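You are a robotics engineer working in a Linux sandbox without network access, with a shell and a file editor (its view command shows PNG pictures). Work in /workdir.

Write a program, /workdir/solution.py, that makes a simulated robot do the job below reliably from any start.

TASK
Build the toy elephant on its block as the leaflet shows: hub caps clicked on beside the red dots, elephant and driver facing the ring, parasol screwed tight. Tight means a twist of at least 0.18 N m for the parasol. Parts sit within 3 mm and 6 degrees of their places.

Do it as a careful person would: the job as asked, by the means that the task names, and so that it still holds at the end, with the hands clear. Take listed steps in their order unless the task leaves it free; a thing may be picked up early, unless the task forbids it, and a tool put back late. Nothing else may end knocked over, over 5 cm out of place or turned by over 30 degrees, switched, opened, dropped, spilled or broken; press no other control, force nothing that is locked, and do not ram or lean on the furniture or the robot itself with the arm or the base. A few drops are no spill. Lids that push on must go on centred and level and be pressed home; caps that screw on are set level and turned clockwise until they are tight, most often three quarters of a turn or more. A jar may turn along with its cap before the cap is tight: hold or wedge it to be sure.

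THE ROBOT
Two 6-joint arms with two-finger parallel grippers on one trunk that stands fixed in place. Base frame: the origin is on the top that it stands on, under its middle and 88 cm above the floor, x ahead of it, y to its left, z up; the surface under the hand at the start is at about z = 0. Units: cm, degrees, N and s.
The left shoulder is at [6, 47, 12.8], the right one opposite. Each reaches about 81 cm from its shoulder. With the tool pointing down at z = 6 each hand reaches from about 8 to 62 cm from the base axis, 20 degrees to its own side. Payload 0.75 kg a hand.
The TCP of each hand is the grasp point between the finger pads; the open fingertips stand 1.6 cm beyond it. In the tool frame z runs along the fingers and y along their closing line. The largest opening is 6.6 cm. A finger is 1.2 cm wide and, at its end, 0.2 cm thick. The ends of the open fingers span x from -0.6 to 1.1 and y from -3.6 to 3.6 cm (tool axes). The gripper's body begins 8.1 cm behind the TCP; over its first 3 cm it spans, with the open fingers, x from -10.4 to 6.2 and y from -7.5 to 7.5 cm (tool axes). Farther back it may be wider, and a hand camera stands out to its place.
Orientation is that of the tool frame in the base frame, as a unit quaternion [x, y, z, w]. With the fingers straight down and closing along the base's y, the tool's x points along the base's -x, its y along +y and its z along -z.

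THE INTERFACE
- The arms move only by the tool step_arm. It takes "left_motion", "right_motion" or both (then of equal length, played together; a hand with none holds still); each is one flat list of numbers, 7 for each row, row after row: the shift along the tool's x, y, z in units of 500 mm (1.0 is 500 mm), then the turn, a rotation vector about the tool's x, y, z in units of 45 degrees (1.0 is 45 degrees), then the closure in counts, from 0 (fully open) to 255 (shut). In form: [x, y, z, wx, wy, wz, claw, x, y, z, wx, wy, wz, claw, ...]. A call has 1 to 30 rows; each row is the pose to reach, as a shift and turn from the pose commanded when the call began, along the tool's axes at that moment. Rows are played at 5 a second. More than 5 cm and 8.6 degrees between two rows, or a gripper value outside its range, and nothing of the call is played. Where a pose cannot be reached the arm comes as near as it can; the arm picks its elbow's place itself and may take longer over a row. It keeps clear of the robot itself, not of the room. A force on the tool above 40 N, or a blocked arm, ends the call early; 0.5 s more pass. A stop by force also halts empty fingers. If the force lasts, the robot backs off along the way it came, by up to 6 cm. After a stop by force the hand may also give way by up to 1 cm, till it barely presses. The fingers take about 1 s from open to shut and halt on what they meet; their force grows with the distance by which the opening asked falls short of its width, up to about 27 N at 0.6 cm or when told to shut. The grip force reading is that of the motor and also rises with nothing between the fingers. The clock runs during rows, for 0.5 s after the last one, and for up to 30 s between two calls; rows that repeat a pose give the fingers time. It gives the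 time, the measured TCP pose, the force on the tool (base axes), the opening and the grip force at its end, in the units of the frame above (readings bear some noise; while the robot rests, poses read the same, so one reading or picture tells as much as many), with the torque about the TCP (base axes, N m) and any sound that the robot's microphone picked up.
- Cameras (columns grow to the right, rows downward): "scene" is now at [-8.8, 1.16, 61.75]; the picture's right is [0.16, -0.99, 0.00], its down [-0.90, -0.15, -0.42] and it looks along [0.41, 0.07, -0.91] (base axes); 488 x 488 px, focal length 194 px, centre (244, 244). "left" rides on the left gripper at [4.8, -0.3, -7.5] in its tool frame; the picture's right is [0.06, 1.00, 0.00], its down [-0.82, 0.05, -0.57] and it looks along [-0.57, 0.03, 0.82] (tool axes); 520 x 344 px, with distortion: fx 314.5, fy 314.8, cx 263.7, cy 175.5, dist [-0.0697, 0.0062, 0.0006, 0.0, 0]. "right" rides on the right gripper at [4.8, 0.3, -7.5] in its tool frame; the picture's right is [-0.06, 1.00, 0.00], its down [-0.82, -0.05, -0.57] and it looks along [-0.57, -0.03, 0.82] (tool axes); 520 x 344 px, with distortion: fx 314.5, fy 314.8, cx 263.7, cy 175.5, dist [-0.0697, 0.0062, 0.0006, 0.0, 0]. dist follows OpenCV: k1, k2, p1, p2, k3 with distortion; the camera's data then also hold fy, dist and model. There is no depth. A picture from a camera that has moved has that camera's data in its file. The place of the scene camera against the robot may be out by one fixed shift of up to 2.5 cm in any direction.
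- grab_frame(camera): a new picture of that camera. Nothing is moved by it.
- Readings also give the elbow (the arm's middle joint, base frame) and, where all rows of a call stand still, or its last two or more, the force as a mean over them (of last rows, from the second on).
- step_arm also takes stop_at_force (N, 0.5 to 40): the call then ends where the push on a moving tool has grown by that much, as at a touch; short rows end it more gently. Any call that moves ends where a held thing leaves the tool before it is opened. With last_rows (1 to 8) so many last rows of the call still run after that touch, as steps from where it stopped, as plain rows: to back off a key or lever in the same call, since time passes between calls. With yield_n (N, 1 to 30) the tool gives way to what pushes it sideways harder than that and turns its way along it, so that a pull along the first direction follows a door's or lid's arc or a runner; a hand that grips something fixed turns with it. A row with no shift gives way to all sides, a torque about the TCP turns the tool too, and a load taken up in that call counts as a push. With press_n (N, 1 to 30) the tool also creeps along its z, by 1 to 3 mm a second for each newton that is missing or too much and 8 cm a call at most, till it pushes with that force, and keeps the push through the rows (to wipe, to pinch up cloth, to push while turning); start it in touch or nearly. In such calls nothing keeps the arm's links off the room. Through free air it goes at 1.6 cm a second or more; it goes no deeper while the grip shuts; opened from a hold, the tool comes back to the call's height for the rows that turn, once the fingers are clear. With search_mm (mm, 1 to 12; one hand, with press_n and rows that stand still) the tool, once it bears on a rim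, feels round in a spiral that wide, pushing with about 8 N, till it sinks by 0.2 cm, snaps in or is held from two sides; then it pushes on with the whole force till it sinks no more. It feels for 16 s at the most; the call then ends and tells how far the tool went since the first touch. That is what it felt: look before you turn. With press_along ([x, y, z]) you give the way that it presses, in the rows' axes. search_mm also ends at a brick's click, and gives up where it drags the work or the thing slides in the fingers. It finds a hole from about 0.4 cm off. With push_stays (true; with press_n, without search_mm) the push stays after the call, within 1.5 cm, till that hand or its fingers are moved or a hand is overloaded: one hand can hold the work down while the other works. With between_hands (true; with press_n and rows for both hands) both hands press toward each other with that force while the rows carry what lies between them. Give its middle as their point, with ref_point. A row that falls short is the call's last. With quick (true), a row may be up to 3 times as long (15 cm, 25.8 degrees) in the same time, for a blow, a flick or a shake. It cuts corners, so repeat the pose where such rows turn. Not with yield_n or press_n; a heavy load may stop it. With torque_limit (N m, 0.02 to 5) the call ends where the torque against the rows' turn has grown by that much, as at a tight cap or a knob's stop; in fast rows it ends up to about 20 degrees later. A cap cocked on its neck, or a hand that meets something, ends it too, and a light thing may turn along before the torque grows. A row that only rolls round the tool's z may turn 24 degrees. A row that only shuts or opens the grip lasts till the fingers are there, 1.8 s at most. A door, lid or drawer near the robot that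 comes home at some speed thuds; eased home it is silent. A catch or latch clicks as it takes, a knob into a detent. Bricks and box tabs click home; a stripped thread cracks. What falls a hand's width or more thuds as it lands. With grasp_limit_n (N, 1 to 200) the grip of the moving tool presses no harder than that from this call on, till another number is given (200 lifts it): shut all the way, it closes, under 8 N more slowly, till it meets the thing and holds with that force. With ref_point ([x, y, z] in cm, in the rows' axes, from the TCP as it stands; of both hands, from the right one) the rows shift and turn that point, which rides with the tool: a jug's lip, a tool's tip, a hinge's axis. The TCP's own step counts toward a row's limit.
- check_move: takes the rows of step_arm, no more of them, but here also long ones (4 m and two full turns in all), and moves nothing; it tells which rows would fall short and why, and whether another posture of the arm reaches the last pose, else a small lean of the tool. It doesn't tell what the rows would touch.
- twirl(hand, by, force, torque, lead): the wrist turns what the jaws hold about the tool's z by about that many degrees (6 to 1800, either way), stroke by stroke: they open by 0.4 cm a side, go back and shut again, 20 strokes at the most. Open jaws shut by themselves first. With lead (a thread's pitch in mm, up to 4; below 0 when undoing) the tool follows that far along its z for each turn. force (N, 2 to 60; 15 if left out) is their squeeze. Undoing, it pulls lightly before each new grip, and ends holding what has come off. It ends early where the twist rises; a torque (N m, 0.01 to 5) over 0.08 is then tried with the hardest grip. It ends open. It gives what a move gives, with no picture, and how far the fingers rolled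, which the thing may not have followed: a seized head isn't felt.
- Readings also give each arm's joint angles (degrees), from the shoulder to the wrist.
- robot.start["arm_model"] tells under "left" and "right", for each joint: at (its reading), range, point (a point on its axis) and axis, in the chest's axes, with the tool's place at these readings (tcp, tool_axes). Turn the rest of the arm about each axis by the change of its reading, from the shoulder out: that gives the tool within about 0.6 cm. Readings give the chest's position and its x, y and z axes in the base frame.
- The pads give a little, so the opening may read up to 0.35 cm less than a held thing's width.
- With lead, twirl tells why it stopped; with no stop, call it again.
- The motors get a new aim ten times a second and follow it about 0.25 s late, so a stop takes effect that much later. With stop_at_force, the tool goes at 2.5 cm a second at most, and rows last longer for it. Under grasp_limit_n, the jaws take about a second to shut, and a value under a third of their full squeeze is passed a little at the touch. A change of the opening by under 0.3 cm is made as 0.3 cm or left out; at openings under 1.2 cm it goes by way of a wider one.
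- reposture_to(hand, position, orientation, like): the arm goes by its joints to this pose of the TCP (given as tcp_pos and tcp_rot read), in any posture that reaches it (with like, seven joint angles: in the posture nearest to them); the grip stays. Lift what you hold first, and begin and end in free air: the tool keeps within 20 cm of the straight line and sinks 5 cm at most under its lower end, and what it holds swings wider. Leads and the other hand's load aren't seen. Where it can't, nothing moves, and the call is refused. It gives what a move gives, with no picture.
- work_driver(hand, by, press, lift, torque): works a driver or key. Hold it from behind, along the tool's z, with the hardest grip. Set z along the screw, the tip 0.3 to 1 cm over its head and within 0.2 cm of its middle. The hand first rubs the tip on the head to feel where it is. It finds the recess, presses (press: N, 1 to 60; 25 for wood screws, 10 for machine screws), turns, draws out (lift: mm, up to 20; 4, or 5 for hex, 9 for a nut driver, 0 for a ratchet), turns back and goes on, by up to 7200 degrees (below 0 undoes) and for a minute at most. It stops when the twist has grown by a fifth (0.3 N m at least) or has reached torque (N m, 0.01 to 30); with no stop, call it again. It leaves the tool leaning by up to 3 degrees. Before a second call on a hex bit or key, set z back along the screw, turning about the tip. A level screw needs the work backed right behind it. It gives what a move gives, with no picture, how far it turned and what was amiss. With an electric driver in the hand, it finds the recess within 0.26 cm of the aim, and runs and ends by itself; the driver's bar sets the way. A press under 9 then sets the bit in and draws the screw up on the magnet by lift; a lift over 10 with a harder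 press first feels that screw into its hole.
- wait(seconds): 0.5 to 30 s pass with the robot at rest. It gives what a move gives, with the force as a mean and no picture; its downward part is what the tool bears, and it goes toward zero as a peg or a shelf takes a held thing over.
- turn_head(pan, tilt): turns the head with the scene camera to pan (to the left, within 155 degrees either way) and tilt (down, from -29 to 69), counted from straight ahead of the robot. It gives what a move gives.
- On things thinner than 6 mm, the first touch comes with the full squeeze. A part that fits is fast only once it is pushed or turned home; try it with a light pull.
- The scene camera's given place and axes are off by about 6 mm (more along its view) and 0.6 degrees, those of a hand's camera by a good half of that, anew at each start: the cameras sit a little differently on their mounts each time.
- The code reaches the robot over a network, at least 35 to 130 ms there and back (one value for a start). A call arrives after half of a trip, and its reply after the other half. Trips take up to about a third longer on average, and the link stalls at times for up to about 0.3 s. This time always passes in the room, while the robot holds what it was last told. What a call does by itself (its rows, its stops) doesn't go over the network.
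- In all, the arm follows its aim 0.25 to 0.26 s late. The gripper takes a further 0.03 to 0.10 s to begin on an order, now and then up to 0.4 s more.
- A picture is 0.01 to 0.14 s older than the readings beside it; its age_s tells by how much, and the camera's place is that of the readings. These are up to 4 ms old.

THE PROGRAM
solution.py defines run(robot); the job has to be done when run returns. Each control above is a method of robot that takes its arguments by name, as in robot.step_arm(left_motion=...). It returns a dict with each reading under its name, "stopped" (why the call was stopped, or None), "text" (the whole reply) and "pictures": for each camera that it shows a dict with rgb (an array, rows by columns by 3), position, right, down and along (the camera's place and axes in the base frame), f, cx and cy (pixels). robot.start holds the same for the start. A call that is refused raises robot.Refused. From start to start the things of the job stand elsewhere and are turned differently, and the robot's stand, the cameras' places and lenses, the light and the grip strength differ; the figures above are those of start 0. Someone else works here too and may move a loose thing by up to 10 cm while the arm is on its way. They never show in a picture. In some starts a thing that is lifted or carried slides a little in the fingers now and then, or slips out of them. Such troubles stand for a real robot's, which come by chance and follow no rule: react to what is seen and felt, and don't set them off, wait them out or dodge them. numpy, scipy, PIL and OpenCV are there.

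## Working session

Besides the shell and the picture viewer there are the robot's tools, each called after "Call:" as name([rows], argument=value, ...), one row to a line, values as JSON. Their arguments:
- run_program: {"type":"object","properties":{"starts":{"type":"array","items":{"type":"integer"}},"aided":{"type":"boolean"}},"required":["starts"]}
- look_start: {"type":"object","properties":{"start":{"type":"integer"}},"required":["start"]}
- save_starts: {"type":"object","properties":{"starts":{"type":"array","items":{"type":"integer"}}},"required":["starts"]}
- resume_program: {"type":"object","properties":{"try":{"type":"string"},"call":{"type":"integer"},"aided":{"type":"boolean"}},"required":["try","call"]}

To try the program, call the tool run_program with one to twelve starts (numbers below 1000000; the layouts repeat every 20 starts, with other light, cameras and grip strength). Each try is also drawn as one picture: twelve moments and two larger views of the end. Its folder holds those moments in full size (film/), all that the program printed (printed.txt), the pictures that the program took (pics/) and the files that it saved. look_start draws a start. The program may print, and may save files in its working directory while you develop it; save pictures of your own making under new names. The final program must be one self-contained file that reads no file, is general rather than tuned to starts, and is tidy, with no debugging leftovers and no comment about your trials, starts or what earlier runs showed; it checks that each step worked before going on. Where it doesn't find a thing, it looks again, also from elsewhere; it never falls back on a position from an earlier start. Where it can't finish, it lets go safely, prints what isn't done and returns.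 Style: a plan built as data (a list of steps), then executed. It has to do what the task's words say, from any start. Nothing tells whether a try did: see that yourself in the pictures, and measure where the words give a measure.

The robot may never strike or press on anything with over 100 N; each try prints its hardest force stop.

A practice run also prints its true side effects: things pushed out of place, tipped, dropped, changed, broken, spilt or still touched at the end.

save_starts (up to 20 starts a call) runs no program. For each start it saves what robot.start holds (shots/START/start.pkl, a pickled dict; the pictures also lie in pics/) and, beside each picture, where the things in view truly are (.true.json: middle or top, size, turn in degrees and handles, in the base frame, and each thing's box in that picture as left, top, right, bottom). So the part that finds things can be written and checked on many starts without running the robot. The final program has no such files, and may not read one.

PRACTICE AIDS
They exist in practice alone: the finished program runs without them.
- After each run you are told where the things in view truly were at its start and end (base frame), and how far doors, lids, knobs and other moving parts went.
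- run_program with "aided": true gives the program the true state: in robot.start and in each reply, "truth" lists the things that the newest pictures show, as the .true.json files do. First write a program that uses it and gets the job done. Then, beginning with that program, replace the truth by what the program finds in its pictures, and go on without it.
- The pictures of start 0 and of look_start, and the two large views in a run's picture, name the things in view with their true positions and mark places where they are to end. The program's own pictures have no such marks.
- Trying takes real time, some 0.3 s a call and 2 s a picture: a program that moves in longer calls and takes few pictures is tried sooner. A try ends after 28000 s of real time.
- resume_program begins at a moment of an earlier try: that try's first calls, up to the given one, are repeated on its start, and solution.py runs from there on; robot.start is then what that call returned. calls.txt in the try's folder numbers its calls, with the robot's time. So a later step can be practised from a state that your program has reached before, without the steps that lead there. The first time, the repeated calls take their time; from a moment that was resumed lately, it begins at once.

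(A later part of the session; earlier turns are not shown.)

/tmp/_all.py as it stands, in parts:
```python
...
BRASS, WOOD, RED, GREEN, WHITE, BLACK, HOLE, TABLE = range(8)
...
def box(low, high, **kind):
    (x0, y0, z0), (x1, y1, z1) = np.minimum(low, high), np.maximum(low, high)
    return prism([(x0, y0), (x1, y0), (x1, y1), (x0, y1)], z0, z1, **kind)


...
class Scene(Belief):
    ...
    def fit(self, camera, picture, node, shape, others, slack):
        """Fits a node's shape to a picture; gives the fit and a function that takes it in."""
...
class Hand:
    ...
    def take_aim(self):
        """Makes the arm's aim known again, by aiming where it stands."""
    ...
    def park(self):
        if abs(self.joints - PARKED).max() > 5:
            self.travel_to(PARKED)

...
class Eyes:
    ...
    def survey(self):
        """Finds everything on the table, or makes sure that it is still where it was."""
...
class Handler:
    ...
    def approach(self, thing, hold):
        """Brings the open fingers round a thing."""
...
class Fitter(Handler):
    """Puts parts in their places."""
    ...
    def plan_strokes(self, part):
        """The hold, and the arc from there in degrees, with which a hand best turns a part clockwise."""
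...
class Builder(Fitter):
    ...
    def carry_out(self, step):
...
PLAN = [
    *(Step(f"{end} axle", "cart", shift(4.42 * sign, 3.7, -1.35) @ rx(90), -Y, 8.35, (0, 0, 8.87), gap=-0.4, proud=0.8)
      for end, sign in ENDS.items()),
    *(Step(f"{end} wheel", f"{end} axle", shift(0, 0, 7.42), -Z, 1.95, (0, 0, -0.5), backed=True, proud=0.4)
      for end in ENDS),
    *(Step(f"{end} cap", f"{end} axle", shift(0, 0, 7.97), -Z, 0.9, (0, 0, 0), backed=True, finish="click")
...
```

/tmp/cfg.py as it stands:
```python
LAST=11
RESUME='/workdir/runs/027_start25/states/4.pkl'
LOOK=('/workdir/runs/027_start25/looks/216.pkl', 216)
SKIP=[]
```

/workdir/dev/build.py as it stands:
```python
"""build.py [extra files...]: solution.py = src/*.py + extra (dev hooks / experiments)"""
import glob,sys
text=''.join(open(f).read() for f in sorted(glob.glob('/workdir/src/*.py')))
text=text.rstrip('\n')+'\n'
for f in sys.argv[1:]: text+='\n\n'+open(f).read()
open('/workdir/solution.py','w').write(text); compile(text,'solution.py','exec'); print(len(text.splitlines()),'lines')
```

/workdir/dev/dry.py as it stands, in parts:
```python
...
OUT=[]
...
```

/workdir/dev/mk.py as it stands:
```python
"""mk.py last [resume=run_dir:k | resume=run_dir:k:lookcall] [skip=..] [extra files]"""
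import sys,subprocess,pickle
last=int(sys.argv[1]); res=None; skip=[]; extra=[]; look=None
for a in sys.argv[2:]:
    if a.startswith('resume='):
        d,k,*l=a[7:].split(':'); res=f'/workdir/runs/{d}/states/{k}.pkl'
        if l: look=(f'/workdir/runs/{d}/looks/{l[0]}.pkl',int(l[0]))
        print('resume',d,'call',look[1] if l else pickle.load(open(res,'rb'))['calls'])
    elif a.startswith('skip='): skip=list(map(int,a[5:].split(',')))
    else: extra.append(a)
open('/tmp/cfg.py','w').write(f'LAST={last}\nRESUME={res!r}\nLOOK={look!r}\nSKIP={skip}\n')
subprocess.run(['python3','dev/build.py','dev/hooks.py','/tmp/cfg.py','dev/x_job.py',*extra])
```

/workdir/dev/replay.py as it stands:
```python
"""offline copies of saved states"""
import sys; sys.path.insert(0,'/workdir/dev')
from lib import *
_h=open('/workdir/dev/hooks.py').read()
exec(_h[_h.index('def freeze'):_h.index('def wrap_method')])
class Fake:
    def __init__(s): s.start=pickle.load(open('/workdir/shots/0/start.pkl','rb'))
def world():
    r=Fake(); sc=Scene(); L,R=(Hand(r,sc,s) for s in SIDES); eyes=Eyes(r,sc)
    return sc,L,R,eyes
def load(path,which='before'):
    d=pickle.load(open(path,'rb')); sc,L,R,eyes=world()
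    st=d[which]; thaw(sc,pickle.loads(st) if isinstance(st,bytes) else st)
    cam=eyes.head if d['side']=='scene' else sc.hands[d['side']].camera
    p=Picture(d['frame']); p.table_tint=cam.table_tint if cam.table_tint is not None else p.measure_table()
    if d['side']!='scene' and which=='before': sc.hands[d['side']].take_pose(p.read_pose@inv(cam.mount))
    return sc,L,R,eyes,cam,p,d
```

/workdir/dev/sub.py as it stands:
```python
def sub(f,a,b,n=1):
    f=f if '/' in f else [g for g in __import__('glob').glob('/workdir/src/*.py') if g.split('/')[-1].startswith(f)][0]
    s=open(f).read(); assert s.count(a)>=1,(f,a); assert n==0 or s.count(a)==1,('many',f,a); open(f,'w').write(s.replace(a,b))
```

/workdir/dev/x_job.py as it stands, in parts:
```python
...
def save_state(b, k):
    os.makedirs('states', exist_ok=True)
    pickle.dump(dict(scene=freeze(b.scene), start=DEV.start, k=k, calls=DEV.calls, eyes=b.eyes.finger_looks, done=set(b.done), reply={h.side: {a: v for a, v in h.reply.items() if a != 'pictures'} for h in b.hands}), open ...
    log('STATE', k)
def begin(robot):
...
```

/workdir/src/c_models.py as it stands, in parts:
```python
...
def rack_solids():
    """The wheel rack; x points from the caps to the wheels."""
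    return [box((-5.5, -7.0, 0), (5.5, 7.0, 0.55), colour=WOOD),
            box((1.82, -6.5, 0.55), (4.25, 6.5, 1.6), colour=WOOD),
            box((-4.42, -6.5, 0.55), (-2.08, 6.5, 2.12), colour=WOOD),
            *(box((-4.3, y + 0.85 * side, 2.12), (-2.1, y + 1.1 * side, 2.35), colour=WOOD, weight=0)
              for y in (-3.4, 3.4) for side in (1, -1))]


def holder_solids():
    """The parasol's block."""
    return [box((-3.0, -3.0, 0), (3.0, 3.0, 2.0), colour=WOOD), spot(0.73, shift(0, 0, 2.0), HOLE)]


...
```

View /tmp/a.png

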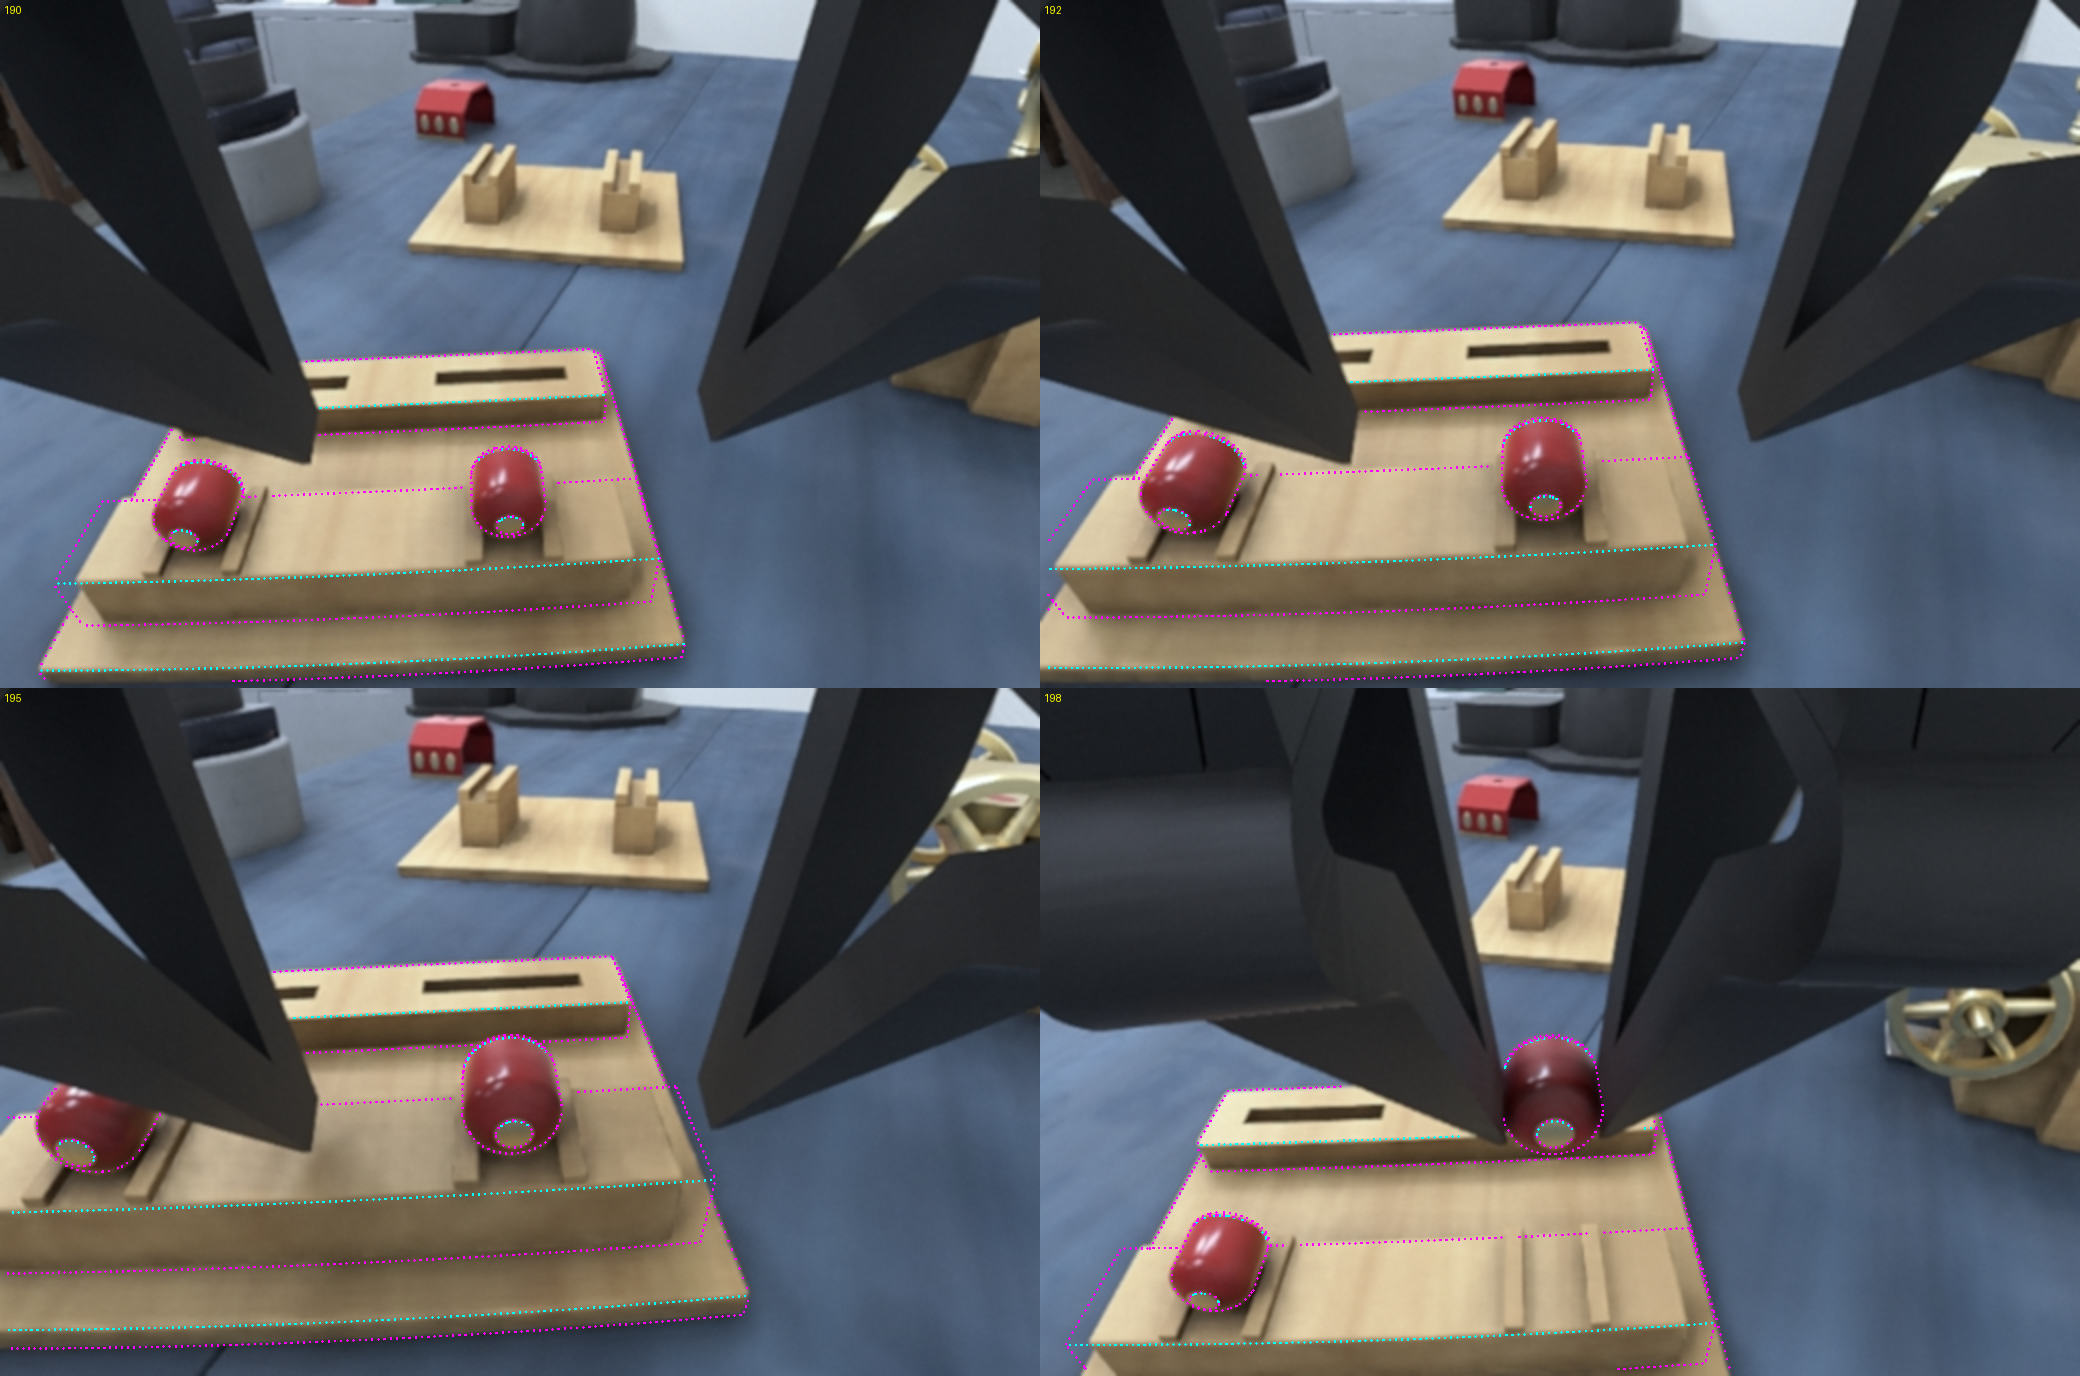

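```bash
cd /workdir; cat dev/refine.py; for r in runs/0*; do grep -A12 "PICK .* cap" $r/log.txt 2>/dev/null | awk -v r=$r '/PICK/{p=$0} /grip (right|left) 0.00/{print r, p, $0}' | cut -c1-150; done
```

```text
"""refine.py kind [fix=a,b] [n=40] [write] [runs=glob]: fit a model's float literals to the saved looks"""
exec(open('/workdir/dev/replay.py').read())
import re
SRC='/workdir/src/c_models.py'; LIT=re.compile(r'(?<![\w.])(?<!weight=)\d+\.\d+')
kind=sys.argv[1]; opt=dict(a.split('=') if '=' in a else (a,1) for a in sys.argv[2:])
fix=[float(v) for v in opt.get('fix','').split(',') if v]
text=open(SRC).read(); body=re.search(r'def %s_solids\(\):\n.*?\n\n\n'%kind,text,re.S).group(0)
keys=sorted({float(v) for v in LIT.findall(body)}-set(fix)); p0=np.array(keys); sig=np.where(p0>20,3,float(opt.get('sig',0.15)))
def code(p): return LIT.sub(lambda m: repr(float(p[keys.index(float(m.group(0)))])) if float(m.group(0)) in keys else m.group(0),body)
def build(p):
    d={}; exec(code(p),globals(),d); return d[kind+'_solids']()
cands=[]
for f in glob.glob(f"/workdir/runs/{opt.get('runs','0*')}/log.txt"):
    for line in open(f):
        m=re.match(r'\[(\d+) \d+\] look',line)
        if m:
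            for n,sh,pt in re.findall(r'(\w*%s):([\d.]+)/(\d+)'%{'stand':'block'}.get(kind,kind),line):
                if float(sh)>0.28: cands.append((int(pt),os.path.dirname(f)+f'/looks/{m.group(1)}.pkl',n.replace('_',' ')))
cands=[c for c in sorted(cands,reverse=True) if c[0]>int(opt.get('min',100)) and os.path.exists(c[1])]
N=int(opt.get('n',40)); cands=cands[:N*3]; cands=[cands[i] for i in np.unique(np.linspace(0,len(cands)-1,N).astype(int))]
views=[]
for _,f,n in cands:
    try: sc,L,R,eyes,cam,pic,d=load(f,'after')
    except Exception as e: continue
    th=sc[n]; pose,_,cov=sc.relative(cam,th)
    views.append(dict(pic=pic,pose=pose,others=sc.bodies(cam,[th]),prior=block_diag(inv(4*cov+spread_about(th.shape.middle,spread_of(0.05,0.5))),1/0.3**2),x=np.zeros(7),f=f))
print(len(views),'views'); p=p0.copy()
for width in (3,2.5,2,1.5,1.2,1,.8,.8,.7):
    shape=Shape(*build(p)); dV=np.array([(np.vstack([s.vertices for s in build(p+1e-3*e)])-shape.vertices)/1e-3 for e in np.eye(len(p))])
    H=np.diag(1/sig**2); g=(p0-p)/sig**2; keep=[]; shares=[]
    for v in views:
        pic=v['pic']; here=v['pose']@nudge(v['x']); e=visible_edges(pic,shape,here,v['others'])
        if len(e.points)<20: keep.append(None); continue
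        px,nm=edge_pixels(pic,e,here); S=np.einsum('na,nak->nk',nm,pixel_slopes(pic,e.points,here))
        dP=dV[:,e.ends[:,0]]*(1-e.along)+dV[:,e.ends[:,1]]*e.along; J=np.einsum('nk,pnk->np',S[:,:3],dP)
        off,st,br=find_edges(pic,e,px,nm,int(3*width+2)); miss=off+br*v['x'][6]
        sh=st*np.exp(-.5*(miss/width)**2); tot=sh.sum(1)+1e-12; w=e.weights*tot/(tot+.1); shares.append(w.sum()/e.weights.sum()); w=w/(6*width**2)
        r=(sh*miss).sum(1)/tot; A=np.c_[S,-(sh*br).sum(1)/tot]
        Haa=v['prior']+A.T*w@A; Hap=A.T*w@J; ga=A.T*w@r-v['prior']@v['x']; K=np.linalg.solve(Haa,np.c_[Hap,ga])
        H+=J.T*w@J-Hap.T@K[:,:-1]; g+=J.T*w@r-Hap.T@K[:,-1]; keep.append(K)
    dp=np.linalg.solve(H,g); p+=dp
    for v,K in zip(views,keep):
        if K is not None: v['x']+=K[:,-1]-K[:,:-1]@dp
    if width in(3,.7): print('share %.3f'%np.mean(shares))
print(' '.join(f'{a}>{b:.2f}({s:.2f})' for a,b,s in zip(p0,p,np.sqrt(np.diag(inv(H))))))
if 'write' in opt: open(SRC,'w').write(text.replace(body,code(np.round(p,2))))
ims=[overlay(v['pic'],[(shape,v['pose']@nudge(v['x']))],3,(230,170),v['others']) for v in views[::max(1,len(views)//6)][:6]]
S=Image.new('RGB',(690*3,510*2))
for k,im in enumerate(ims): S.paste(im,(k%3*690,k//3*510))
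S.save('/tmp/a.png')
runs/016_start3 [182 322] PICK front cap right cost 4.3 lean 70 z [-0.12  0.33 -0.94] [191 337] grip right 0.00 -> 1.51 22.4
runs/022_start3 [206 383] PICK front cap right cost 3.8 lean 70 z [-0.12  0.33 -0.94] [218 408] grip right 0.00 -> 1.51 21.9
runs/022_start3 [270 485] PICK rear cap right cost 4.7 lean 70 z [-0.11  0.32 -0.94] [279 504] grip right 0.00 -> 1.51 21.9
runs/027_start23 [195 365] PICK front cap right cost 3.6 lean 70 z [-0.12  0.33 -0.94] [205 383] grip right 0.00 -> 1.51 26.3
runs/027_start23 [245 451] PICK rear cap right cost 4.9 lean 70 z [-0.11  0.32 -0.94] [255 469] grip right 0.00 -> 1.51 25.8
runs/027_start25 [188 350] PICK front cap right cost 3.9 lean 70 z [-0.15  0.33 -0.93] [196 365] grip right 0.00 -> 2.01 25.3
runs/027_start25 [256 463] PICK front cap right cost 2.6 lean 70 z [-0.    0.35 -0.94] [265 478] grip right 0.00 -> 1.48 25.1
runs/027_start25 [326 579] PICK front cap right cost 3.2 lean 70 z [-0.01  0.36 -0.93] [337 598] grip right 0.00 -> 1.52 24.9
runs/027_start26 [210 375] PICK front cap right cost 5.6 lean 70 z [-0.03  0.35 -0.93] [218 389] grip right 0.00 -> 1.5 33.2
```

```bash
cd /workdir; python3 - <<'E'
exec(open('/workdir/dev/sub.py').read())
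sub('c_models','''            box((-4.42, -6.5, 0.55), (-2.08, 6.5, 2.12), colour=WOOD),
            *(box((-4.3, y + 0.85 * side, 2.12), (-2.1, y + 1.1 * side, 2.35), colour=WOOD, weight=0)
''','''            box((-4.42, -6.0, 0.55), (-2.08, 6.0, 2.18), colour=WOOD),
            *(box((-4.42, y + 0.66 * side, 2.18), (-2.08, y + 1.01 * side, 2.42), colour=WOOD, weight=0.5)
''')
E
cat dev/sub.py; python3 dev/build.py; python3 dev/refine.py rack n=40 min=450 runs='02[27]*' fix=5.5,7.0,3.4
```

```text
def sub(f,a,b,n=1):
    f=f if '/' in f else [g for g in __import__('glob').glob('/workdir/src/*.py') if g.split('/')[-1].startswith(f)][0]
    s=open(f).read(); assert s.count(a)>=1,(f,a); assert n==0 or s.count(a)==1,('many',f,a); open(f,'w').write(s.replace(a,b))
2166 lines
37 views
share 0.788
share 0.661
0.55>0.49(0.01) 0.66>0.66(0.00) 1.01>1.03(0.00) 1.6>1.49(0.01) 1.82>1.83(0.01) 2.08>2.07(0.01) 2.18>2.14(0.01) 2.42>2.39(0.01) 4.25>4.25(0.01) 4.42>4.43(0.00) 6.0>5.97(0.00) 6.5>6.63(0.01)
```

View /tmp/a.png

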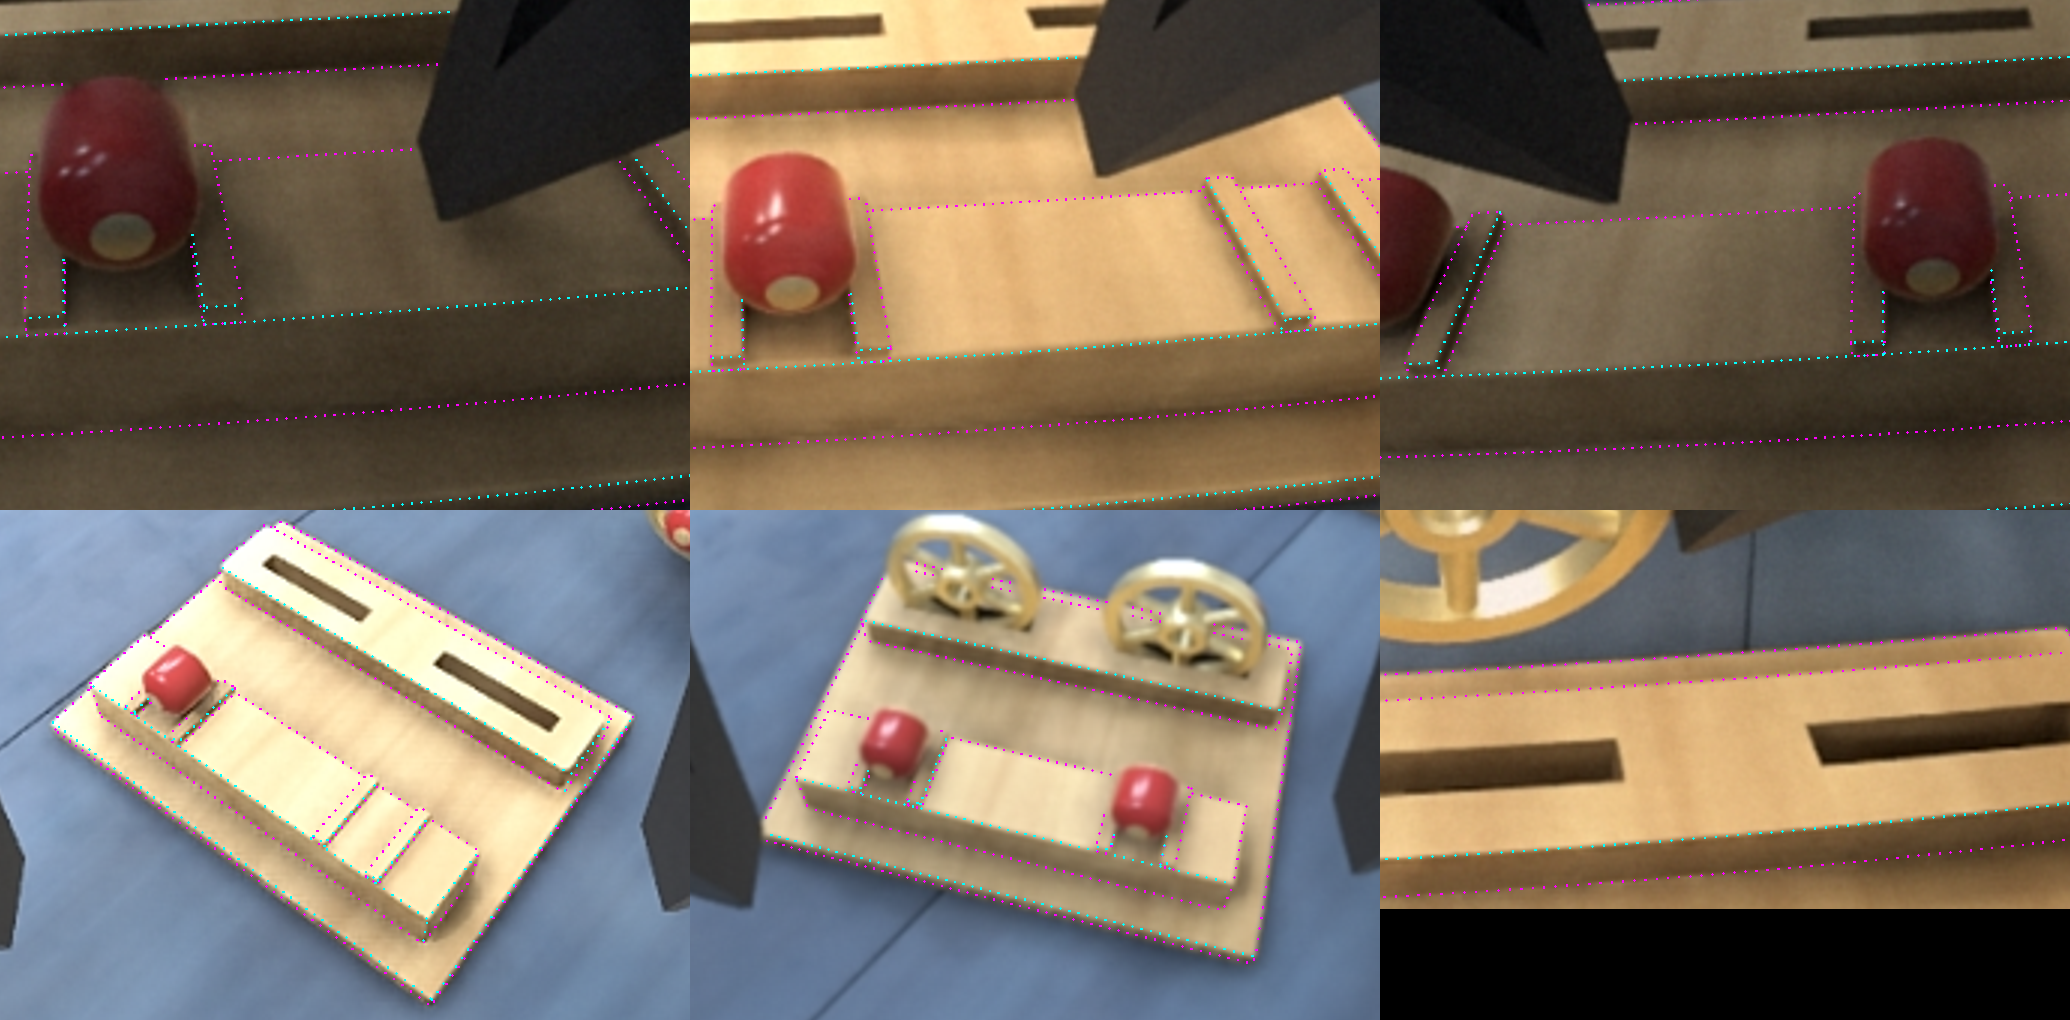

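```bash
cd /workdir; python3 - <<'E'
exec(open('/workdir/dev/sub.py').read())
s=open('/workdir/src/c_models.py').read()
a=s.index('    return [box((-5.5, -7.0, 0)'); b=s.index('def holder_solids')
open('/workdir/src/c_models.py','w').write(s[:a]+'''    return [box((-5.5, -7.0, 0), (5.5, 7.0, 0.5), colour=WOOD),
            box((1.83, -6.62, 0.5), (4.25, 6.62, 1.5), colour=WOOD),
            box((-4.43, -5.98, 0.5), (-2.07, 5.98, 2.16), colour=WOOD),
            *(box((-4.43, y + 0.66 * side, 2.16), (-2.07, y + 1.03 * side, 2.41), colour=WOOD, weight=0.3)
              for y in (-3.4, 3.4) for side in (1, -1))]


'''+s[b:])
E
cat dev/truescene.py dev/dry.py dev/dryall.sh dev/lib.py; ls shots
```

```text
exec(open('/workdir/dev/replay.py').read())
def truths(s):
    out={}
    for c in ('scene','left','right'):
        for t in json.load(open(f'/workdir/shots/{s}/pics/000_{c}.true.json'))['things']: out[t['name']]=t
    return out
MAP={'leaflet':('toy elephant leaflet',90),'block':('toy cart',90),'rest':('axle rest',0),'rack':('wheel rack',180),'elephant':('brass elephant',90),'saddle':('red saddle',90),'holder':('parasol block',0),'seat':('round seat',0),'driver':('elephant driver',90),'parasol':('parasol',0)}
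def true_scene(sc,s):
    tr=truths(s)
    for n,(k,dy) in MAP.items():
        th=sc[n]
        if k not in tr: print('missing',s,k); t=dict(centre=[tr['toy cart']['centre'][0]+6,-12,2],yaw=0,tilt=0)
        else: t=tr[k]
        pose=shift(*t['centre'][:2],0)@rz(t['yaw']+dy)@th.resting(Z)
        if n=='block': pose=shift(.83,0,0)@pose
        if n=='parasol':
            if t['tilt']<10: sc.reset(th,sc['holder'],NESTS[n][1],spread_of(.01,.1)); th.found,th.new=True,False; continue
            pose=shift(*t['centre'][:2],0)@rz(t['yaw'])@ry(t['tilt'])@shift(-th.shape.middle); pose=shift(0,0,-apply(pose,th.shape.vertices)[:,2].min())@pose
        sc.reset(th,None,pose,spread_of(.01,.1)); th.found,th.new=True,False
    for n,v in NESTS.items():
        if n!='parasol': sc.reset(sc[n],sc[v[0]],v[1],spread_of(.01,.1)); sc[n].found,sc[n].new=True,False
def layout(s):
    """a world in layout s, from the truth or, where that is incomplete, from a run's own survey"""
    sc,L,R,eyes=world()
    if s in (1,7,13,18):
        fs=[f for f in sorted(glob.glob('/workdir/runs/*/states/0.pkl')) if int(f.split('start')[1].split('/')[0])%20==s]
        if not fs: return None
        thaw(sc,pickle.load(open(fs[-1],'rb'))['scene'])
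    else: true_scene(sc,s)
    for h in (L,R): h.linkage.offsets=np.zeros(6); h.tool.local=np.eye(4); h.take_pose(tool_pose(h.side,PARKED)); h.aim=PARKED
    return sc,L,R,eyes
"""dry.py layouts: the whole plan with a perfect robot and perfect knowledge; reports costs, relays and the least clearance"""
exec(open('/workdir/dev/truescene.py').read())
class Refused(Exception): pass
OUT=[]
def fake_play(self,aims,**o):
    self.aim=np.array(aims[-1]); STAT['rows']+=len(aims); STAT['calls']+=1
    return True
def fake_follow(self,path,pace=1.0,free=True,**o):
    p=spaced(self.side,np.vstack([self.joints,path]),pace); STAT['rows']+=len(p)+3; STAT['calls']+=1+len(p)//27
    fine=spaced(self.side,np.vstack([self.joints,path]),0.15,False)
    but=self.scene.family(self.held) if self.held else []
    r=self.clearance(fine,but=but,alone=True).min(); r2=self.clearance(fine,but=list(self.scene.things.values())).min()
    if min(r,r2)<0.1 and not (sys._getframe(2).f_code.co_name in ('mate','let_go') and r2>0.1): OUT.append(f'<{self.side[0]} tight {r:.2f} {r2:.2f} {sys._getframe(1).f_code.co_name}/{sys._getframe(2).f_code.co_name}>')
    self.linkage.joints=np.array(path[-1]); self.linkage.correct(0); self.aim=self.joints
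    return True
def fake_grip(self,opening,limit=200):
    self.opening=round(opening,2) if opening>0 else STAT['width']; STAT['calls']+=1; STAT['rows']+=6
Hand.play,Hand.follow,Hand.grip=fake_play,fake_follow,fake_grip
Hand.take_aim=lambda s:None
def fake_look(self,hand,slacks=None,**k):
    STAT['looks']+=1
    return {t:True for t in self.scene.things.values()}
Eyes.look=fake_look
_g=Handler.grasp
def grasp(self,thing,hold):
    STAT['width']=hold.grip.width; g=hold.grip.pose
    OUT.append(f"{thing.name.replace('front ','f').replace('rear ','r')[:5]}:{hold.hand.side[0]}{hold.cost:.0f}/{np.degrees(np.arctan2(-g[0,2],-g[2,2])):.0f}")
    return _g(self,thing,hold)
Handler.grasp=grasp
def dry(s,plan=PLAN):
    global STAT
    STAT=dict(rows=0,calls=0,looks=0); OUT.clear(); w=layout(s)
    if not w: return
    b=Builder.__new__(Builder); b.scene,b.hands,b.eyes=w[0],list(w[1:3]),w[3]; b.steps={st.part:st for st in PLAN}; t0=time.time()
    try:
        for st in plan: b.fit(st)
    except Trouble as e: OUT.append(f'FAIL {st.part}: {e}')
    print(s,'%.0fs'%(time.time()-t0),' '.join(OUT),STAT['calls'],STAT['looks'],flush=True)
    return b
if __name__=='__main__':
    for s in map(int,sys.argv[1].split(',')): dry(s)
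cd /workdir; (python3 dev/dry.py 0,1,2,3,4,5,6,7,8,9 > /tmp/o1 2>&1 &  python3 dev/dry.py 10,11,12,13,14,15,16,17,18,19 > /tmp/o2 2>&1; wait); cat /tmp/o1 /tmp/o2 | cut -c1-420
import sys,os,pickle,json,glob,time
from scipy import ndimage
_src=''.join(open(f).read() for f in sorted(glob.glob('/workdir/src/*.py')))
open('/tmp/_all.py','w').write(_src)
exec(compile(_src,'/tmp/_all.py','exec'))
np.set_printoptions(precision=2,suppress=True,linewidth=180)
from PIL import Image, ImageDraw
sys.path.insert(0,'/workdir/dev')
from sheet import sheet
def overlay(pic,bodies,scale=3,crop=None,hide=(),flip=True,spacing=3):
    im=Image.fromarray(pic.rgb).resize((pic.width*scale,pic.height*scale),Image.BICUBIC); D=ImageDraw.Draw(im)
    allp=[]
    for sh,T in bodies:
        e=visible_edges(pic,sh,T,[b for b in list(bodies)+list(hide) if b[1] is not T],spacing); px=edge_pixels(pic,e,T)[0]
        for p,o in zip((px+0.5)*scale,e.outline):
            D.ellipse([p[0]-1,p[1]-1,p[0]+.5,p[1]+.5],fill=(255,0,255) if o else (0,255,255))
        allp.append(px)
    if crop:
        P=np.vstack(allp[:1]) if len(allp[0]) else np.array([[260,172]])
        c=(P.min(0)+P.max(0))/2*scale
        im=im.crop((int(c[0]-crop[0]*scale/2),int(c[1]-crop[1]*scale/2),int(c[0]+crop[0]*scale/2),int(c[1]+crop[1]*scale/2)))
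    return im.rotate(180) if flip else im
0
1
10
11
12
13
14
15
16
17
18
19
2
3
4
5
6
7
8
9
```

```bash
cd /workdir; python3 - <<'E'
exec(open('/workdir/dev/sub.py').read())
sub('/workdir/dev/dry.py',"b.steps={st.part:st for st in PLAN}; t0","b.steps={st.part:st for st in PLAN}; b.done=set(); t0")
sub('/workdir/dev/dry.py',"for st in plan: b.fit(st)","for st in plan:\n            for h in b.hands: h.park()\n            b.carry_out(st)")
sub('/workdir/dev/dry.py',"    STAT['looks']+=1\n","    STAT['looks']+=1; self.scene.sounds='snap'\n")
sub('/workdir/dev/dry.py',"def dry(s,","""def fake_screw(self,step):
    part=self.scene[step.part]; hold,arc=self.plan_strokes(part); OUT.append(f'screw {hold.hand.side[0]}{hold.cost:.0f}/{arc}'); self.approach(part,hold)
Fitter.screw=fake_screw
def dry(s,""")
sub('/workdir/dev/dry.py',"in ('mate','let_go')","in ('push','back','let_go','unbrace')")
E
cat > dev/x_survey.py <<'E'
def run(robot):
    b, _ = begin(robot)
    for hand in b.hands: hand.take_aim()
    b.eyes.survey(); save_state(b, 'surveyed')
    for hand in b.hands: hand.park()
E
sed -i "s#/workdir/runs/\*/states/0.pkl#/workdir/runs/*/states/surveyed.pkl#" dev/truescene.py; python3 dev/mk.py 11 dev/x_survey.py
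```

```text
2297 lines
```

Call:
run_program(starts=[1,7,13,18])

```text
start 1: the program ran to its end; ended at 44 s after 16 calls; force stops 0; side effects: none; picture: runs/029_start1/film.png
truly, at the start (base frame, cm): wheeled axle middle [23.8, 14.8, 3.0], turned 121.0 degrees; spoked wheel middle [11.0, -14.7, 3.0], turned -12.0 degrees; wheeled axle middle [29.6, 18.4, 3.0], turned 121.0 degrees; spoked wheel middle [17.7, -16.1, 3.0], turned -12.0 degrees; brass elephant middle [36.1, 36.0, 5.0], turned 103.0 degrees; red saddle middle [21.3, 33.7, 1.7], turned -173.0 degrees; round seat middle [12.2, 30.2, 1.0], turned 162.0 degrees; elephant driver middle [22.7, -8.4, 2.0], turned -107.0 degrees; red hub cap middle [9.8, -20.8, 3.0], turned -11.0 degrees; red hub cap middle [16.4, -22.2, 3.0], turned -11.0 degrees; parasol middle [32.0, -18.6, 4.4], turned -104.0 degrees; axle rest middle [26.6, 16.8, 1.6], turned -59.0 degrees; parasol block middle [32.0, -18.6, 1.0], turned -104.0 degrees
truly, at the end (base frame, cm): wheeled axle middle [23.8, 14.8, 3.0], turned 121.0 degrees; spoked wheel middle [11.0, -14.7, 3.0], turned -12.0 degrees; wheeled axle middle [29.6, 18.4, 3.0], turned 121.0 degrees; spoked wheel middle [17.7, -16.1, 3.0], turned -12.0 degrees; brass elephant middle [36.1, 36.0, 5.0], turned 103.0 degrees; red saddle middle [21.3, 33.7, 1.7], turned -173.0 degrees; round seat middle [12.2, 30.2, 1.0], turned 162.0 degrees; elephant driver middle [22.7, -8.4, 2.0], turned -107.0 degrees; red hub cap middle [9.8, -20.8, 3.0], turned -11.0 degrees; red hub cap middle [16.4, -22.2, 3.0], turned -11.0 degrees; parasol middle [32.0, -18.6, 4.4], turned -104.0 degrees; parasol block middle [32.0, -18.6, 1.0], turned -104.0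 degrees; axle rest middle [26.6, 16.8, 1.6], turned -59.0 degrees; wheel rack middle [13.9, -18.4, 1.2], turned -102.0 degrees

start 7: the program ran to its end; ended at 111 s after 44 calls; force stops 0; side effects: none; picture: runs/029_start7/film.png
truly, at the start (base frame, cm): wheeled axle middle [23.5, 23.7, 3.0], turned 93.0 degrees; spoked wheel middle [12.3, -9.0, 3.0], turned -13.0 degrees; wheeled axle middle [30.3, 24.1, 3.0], turned 93.0 degrees; spoked wheel middle [18.9, -10.6, 3.0], turned -13.0 degrees; brass elephant middle [41.2, 24.1, 5.0], turned -16.0 degrees; red saddle middle [40.9, 41.9, 1.7], turned -21.0 degrees; round seat middle [13.3, 23.7, 1.0], turned -31.0 degrees; elephant driver middle [35.7, -6.9, 2.0], turned 49.0 degrees; parasol middle [27.4, -29.4, 3.0], turned 164.0 degrees; axle rest middle [26.9, 24.0, 1.6], turned -87.0 degrees; parasol block middle [34.4, -29.0, 1.0], turned -119.0 degrees
truly, at the end (base frame, cm): wheeled axle middle [23.5, 23.7, 3.0], turned 93.0 degrees; spoked wheel middle [12.3, -9.0, 3.0], turned -13.0 degrees; wheeled axle middle [30.3, 24.1, 3.0], turned 93.0 degrees; spoked wheel middle [18.9, -10.6, 3.0], turned -13.0 degrees; brass elephant middle [41.2, 24.1, 5.0], turned -16.0 degrees; red saddle middle [40.9, 41.9, 1.7], turned -21.0 degrees; round seat middle [13.3, 23.7, 1.0], turned -31.0 degrees; elephant driver middle [35.7, -6.9, 2.0], turned 49.0 degrees; parasol middle [27.4, -29.4, 3.0], turned 164.0 degrees; parasol block middle [34.4, -29.0, 1.0], turned -119.0 degrees; axle rest middle [26.9, 24.0, 1.6], turned -87.0 degrees

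start 13: the program ran to its end; ended at 54 s after 20 calls; force stops 0; side effects: none; picture: runs/029_start13/film.png
truly, at the start (base frame, cm): wheeled axle middle [9.9, 15.3, 3.0], turned 94.0 degrees; spoked wheel middle [9.0, -17.3, 3.0], turned 11.0 degrees; wheeled axle middle [16.7, 15.8, 3.0], turned 94.0 degrees; spoked wheel middle [15.7, -16.1, 3.0], turned 11.0 degrees; brass elephant middle [33.9, 15.8, 5.0], turned -11.0 degrees; red saddle middle [32.3, 37.0, 1.7], turned 110.0 degrees; round seat middle [16.7, 29.1, 1.0], turned -115.0 degrees; elephant driver middle [38.2, 2.0, 2.0], turned 83.0 degrees; red hub cap middle [10.2, -23.4, 3.0], turned 11.0 degrees; red hub cap middle [16.9, -22.2, 3.0], turned 11.0 degrees; parasol middle [35.3, -17.8, 2.4], turned 33.0 degrees; axle rest middle [13.3, 15.7, 1.6], turned -86.0 degrees; toy cart middle [26.8, -2.0, 4.7], turned -90.0 degrees; parasol block middle [36.6, -27.0, 1.0], turned -90.0 degrees; toy elephant leaflet middle [53.8, -5.4, 13.3], turned -88.0 degrees
truly, at the end (base frame, cm): wheeled axle middle [9.9, 15.3, 3.0], turned 94.0 degrees; spoked wheel middle [9.0, -17.3, 3.0], turned 11.0 degrees; wheeled axle middle [16.7, 15.8, 3.0], turned 94.0 degrees; spoked wheel middle [15.7, -16.1, 3.0], turned 11.0 degrees; brass elephant middle [33.9, 15.8, 5.0], turned -11.0 degrees; red saddle middle [32.3, 37.0, 1.7], turned 110.0 degrees; round seat middle [16.7, 29.1, 1.0], turned -115.0 degrees; elephant driver middle [38.2, 2.0, 2.0], turned 83.0 degrees; red hub cap middle [10.2, -23.4, 3.0], turned 11.0 degrees; red hub cap middle [16.9, -22.2, 3.0], turned 11.0 degrees; parasol middle [35.3, -17.8, 2.4], turned 33.0 degrees; parasol block middle [36.6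, -27.0, 1.0], turned -90.0 degrees; wheel rack middle [13.0, -19.6, 1.2], turned -79.0 degrees

start 18: the program ran to its end; ended at 50 s after 18 calls; force stops 0; side effects: none; picture: runs/029_start18/film.png
truly, at the start (base frame, cm): wheeled axle middle [11.2, 25.3, 3.0], turned 53.0 degrees; spoked wheel middle [16.2, -5.2, 3.0], turned 5.0 degrees; wheeled axle middle [16.6, 21.2, 3.0], turned 53.0 degrees; spoked wheel middle [23.0, -4.6, 3.0], turned 5.0 degrees; brass elephant middle [35.9, 20.1, 5.0], turned -15.0 degrees; red saddle middle [26.1, 41.4, 1.7], turned 72.0 degrees; round seat middle [48.5, 31.8, 1.0], turned 115.0 degrees; elephant driver middle [39.5, -10.4, 2.0], turned 93.0 degrees; red hub cap middle [16.8, -11.4, 3.0], turned 5.0 degrees; red hub cap middle [23.6, -10.8, 3.0], turned 5.0 degrees; parasol middle [23.6, -33.5, 2.4], turned 62.0 degrees; axle rest middle [14.0, 23.4, 1.6], turned -127.0 degrees; toy cart middle [26.8, 3.0, 4.7], turned -90.0 degrees; parasol block middle [36.6, -22.0, 1.0], turned -90.0 degrees; toy elephant leaflet middle [54.0, -1.4, 13.3], turned -92.0 degrees
truly, at the end (base frame, cm): wheeled axle middle [11.2, 25.3, 3.0], turned 53.0 degrees; spoked wheel middle [16.2, -5.2, 3.0], turned 5.0 degrees; wheeled axle middle [16.6, 21.2, 3.0], turned 53.0 degrees; spoked wheel middle [23.0, -4.6, 3.0], turned 5.0 degrees; brass elephant middle [35.9, 20.1, 5.0], turned -15.0 degrees; red saddle middle [26.1, 41.4, 1.7], turned 72.0 degrees; round seat middle [48.5, 31.8, 1.0], turned 115.0 degrees; elephant driver middle [39.5, -10.4, 2.0], turned 93.0 degrees; red hub cap middle [16.8, -11.4, 3.0], turned 5.0 degrees; red hub cap middle [23.6, -10.8, 3.0], turned 5.0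 degrees; parasol middle [23.6, -33.5, 2.4], turned 62.0 degrees; parasol block middle [36.6, -22.0, 1.0], turned -90.0 degrees; axle rest middle [14.0, 23.4, 1.6], turned -127.0 degrees
```

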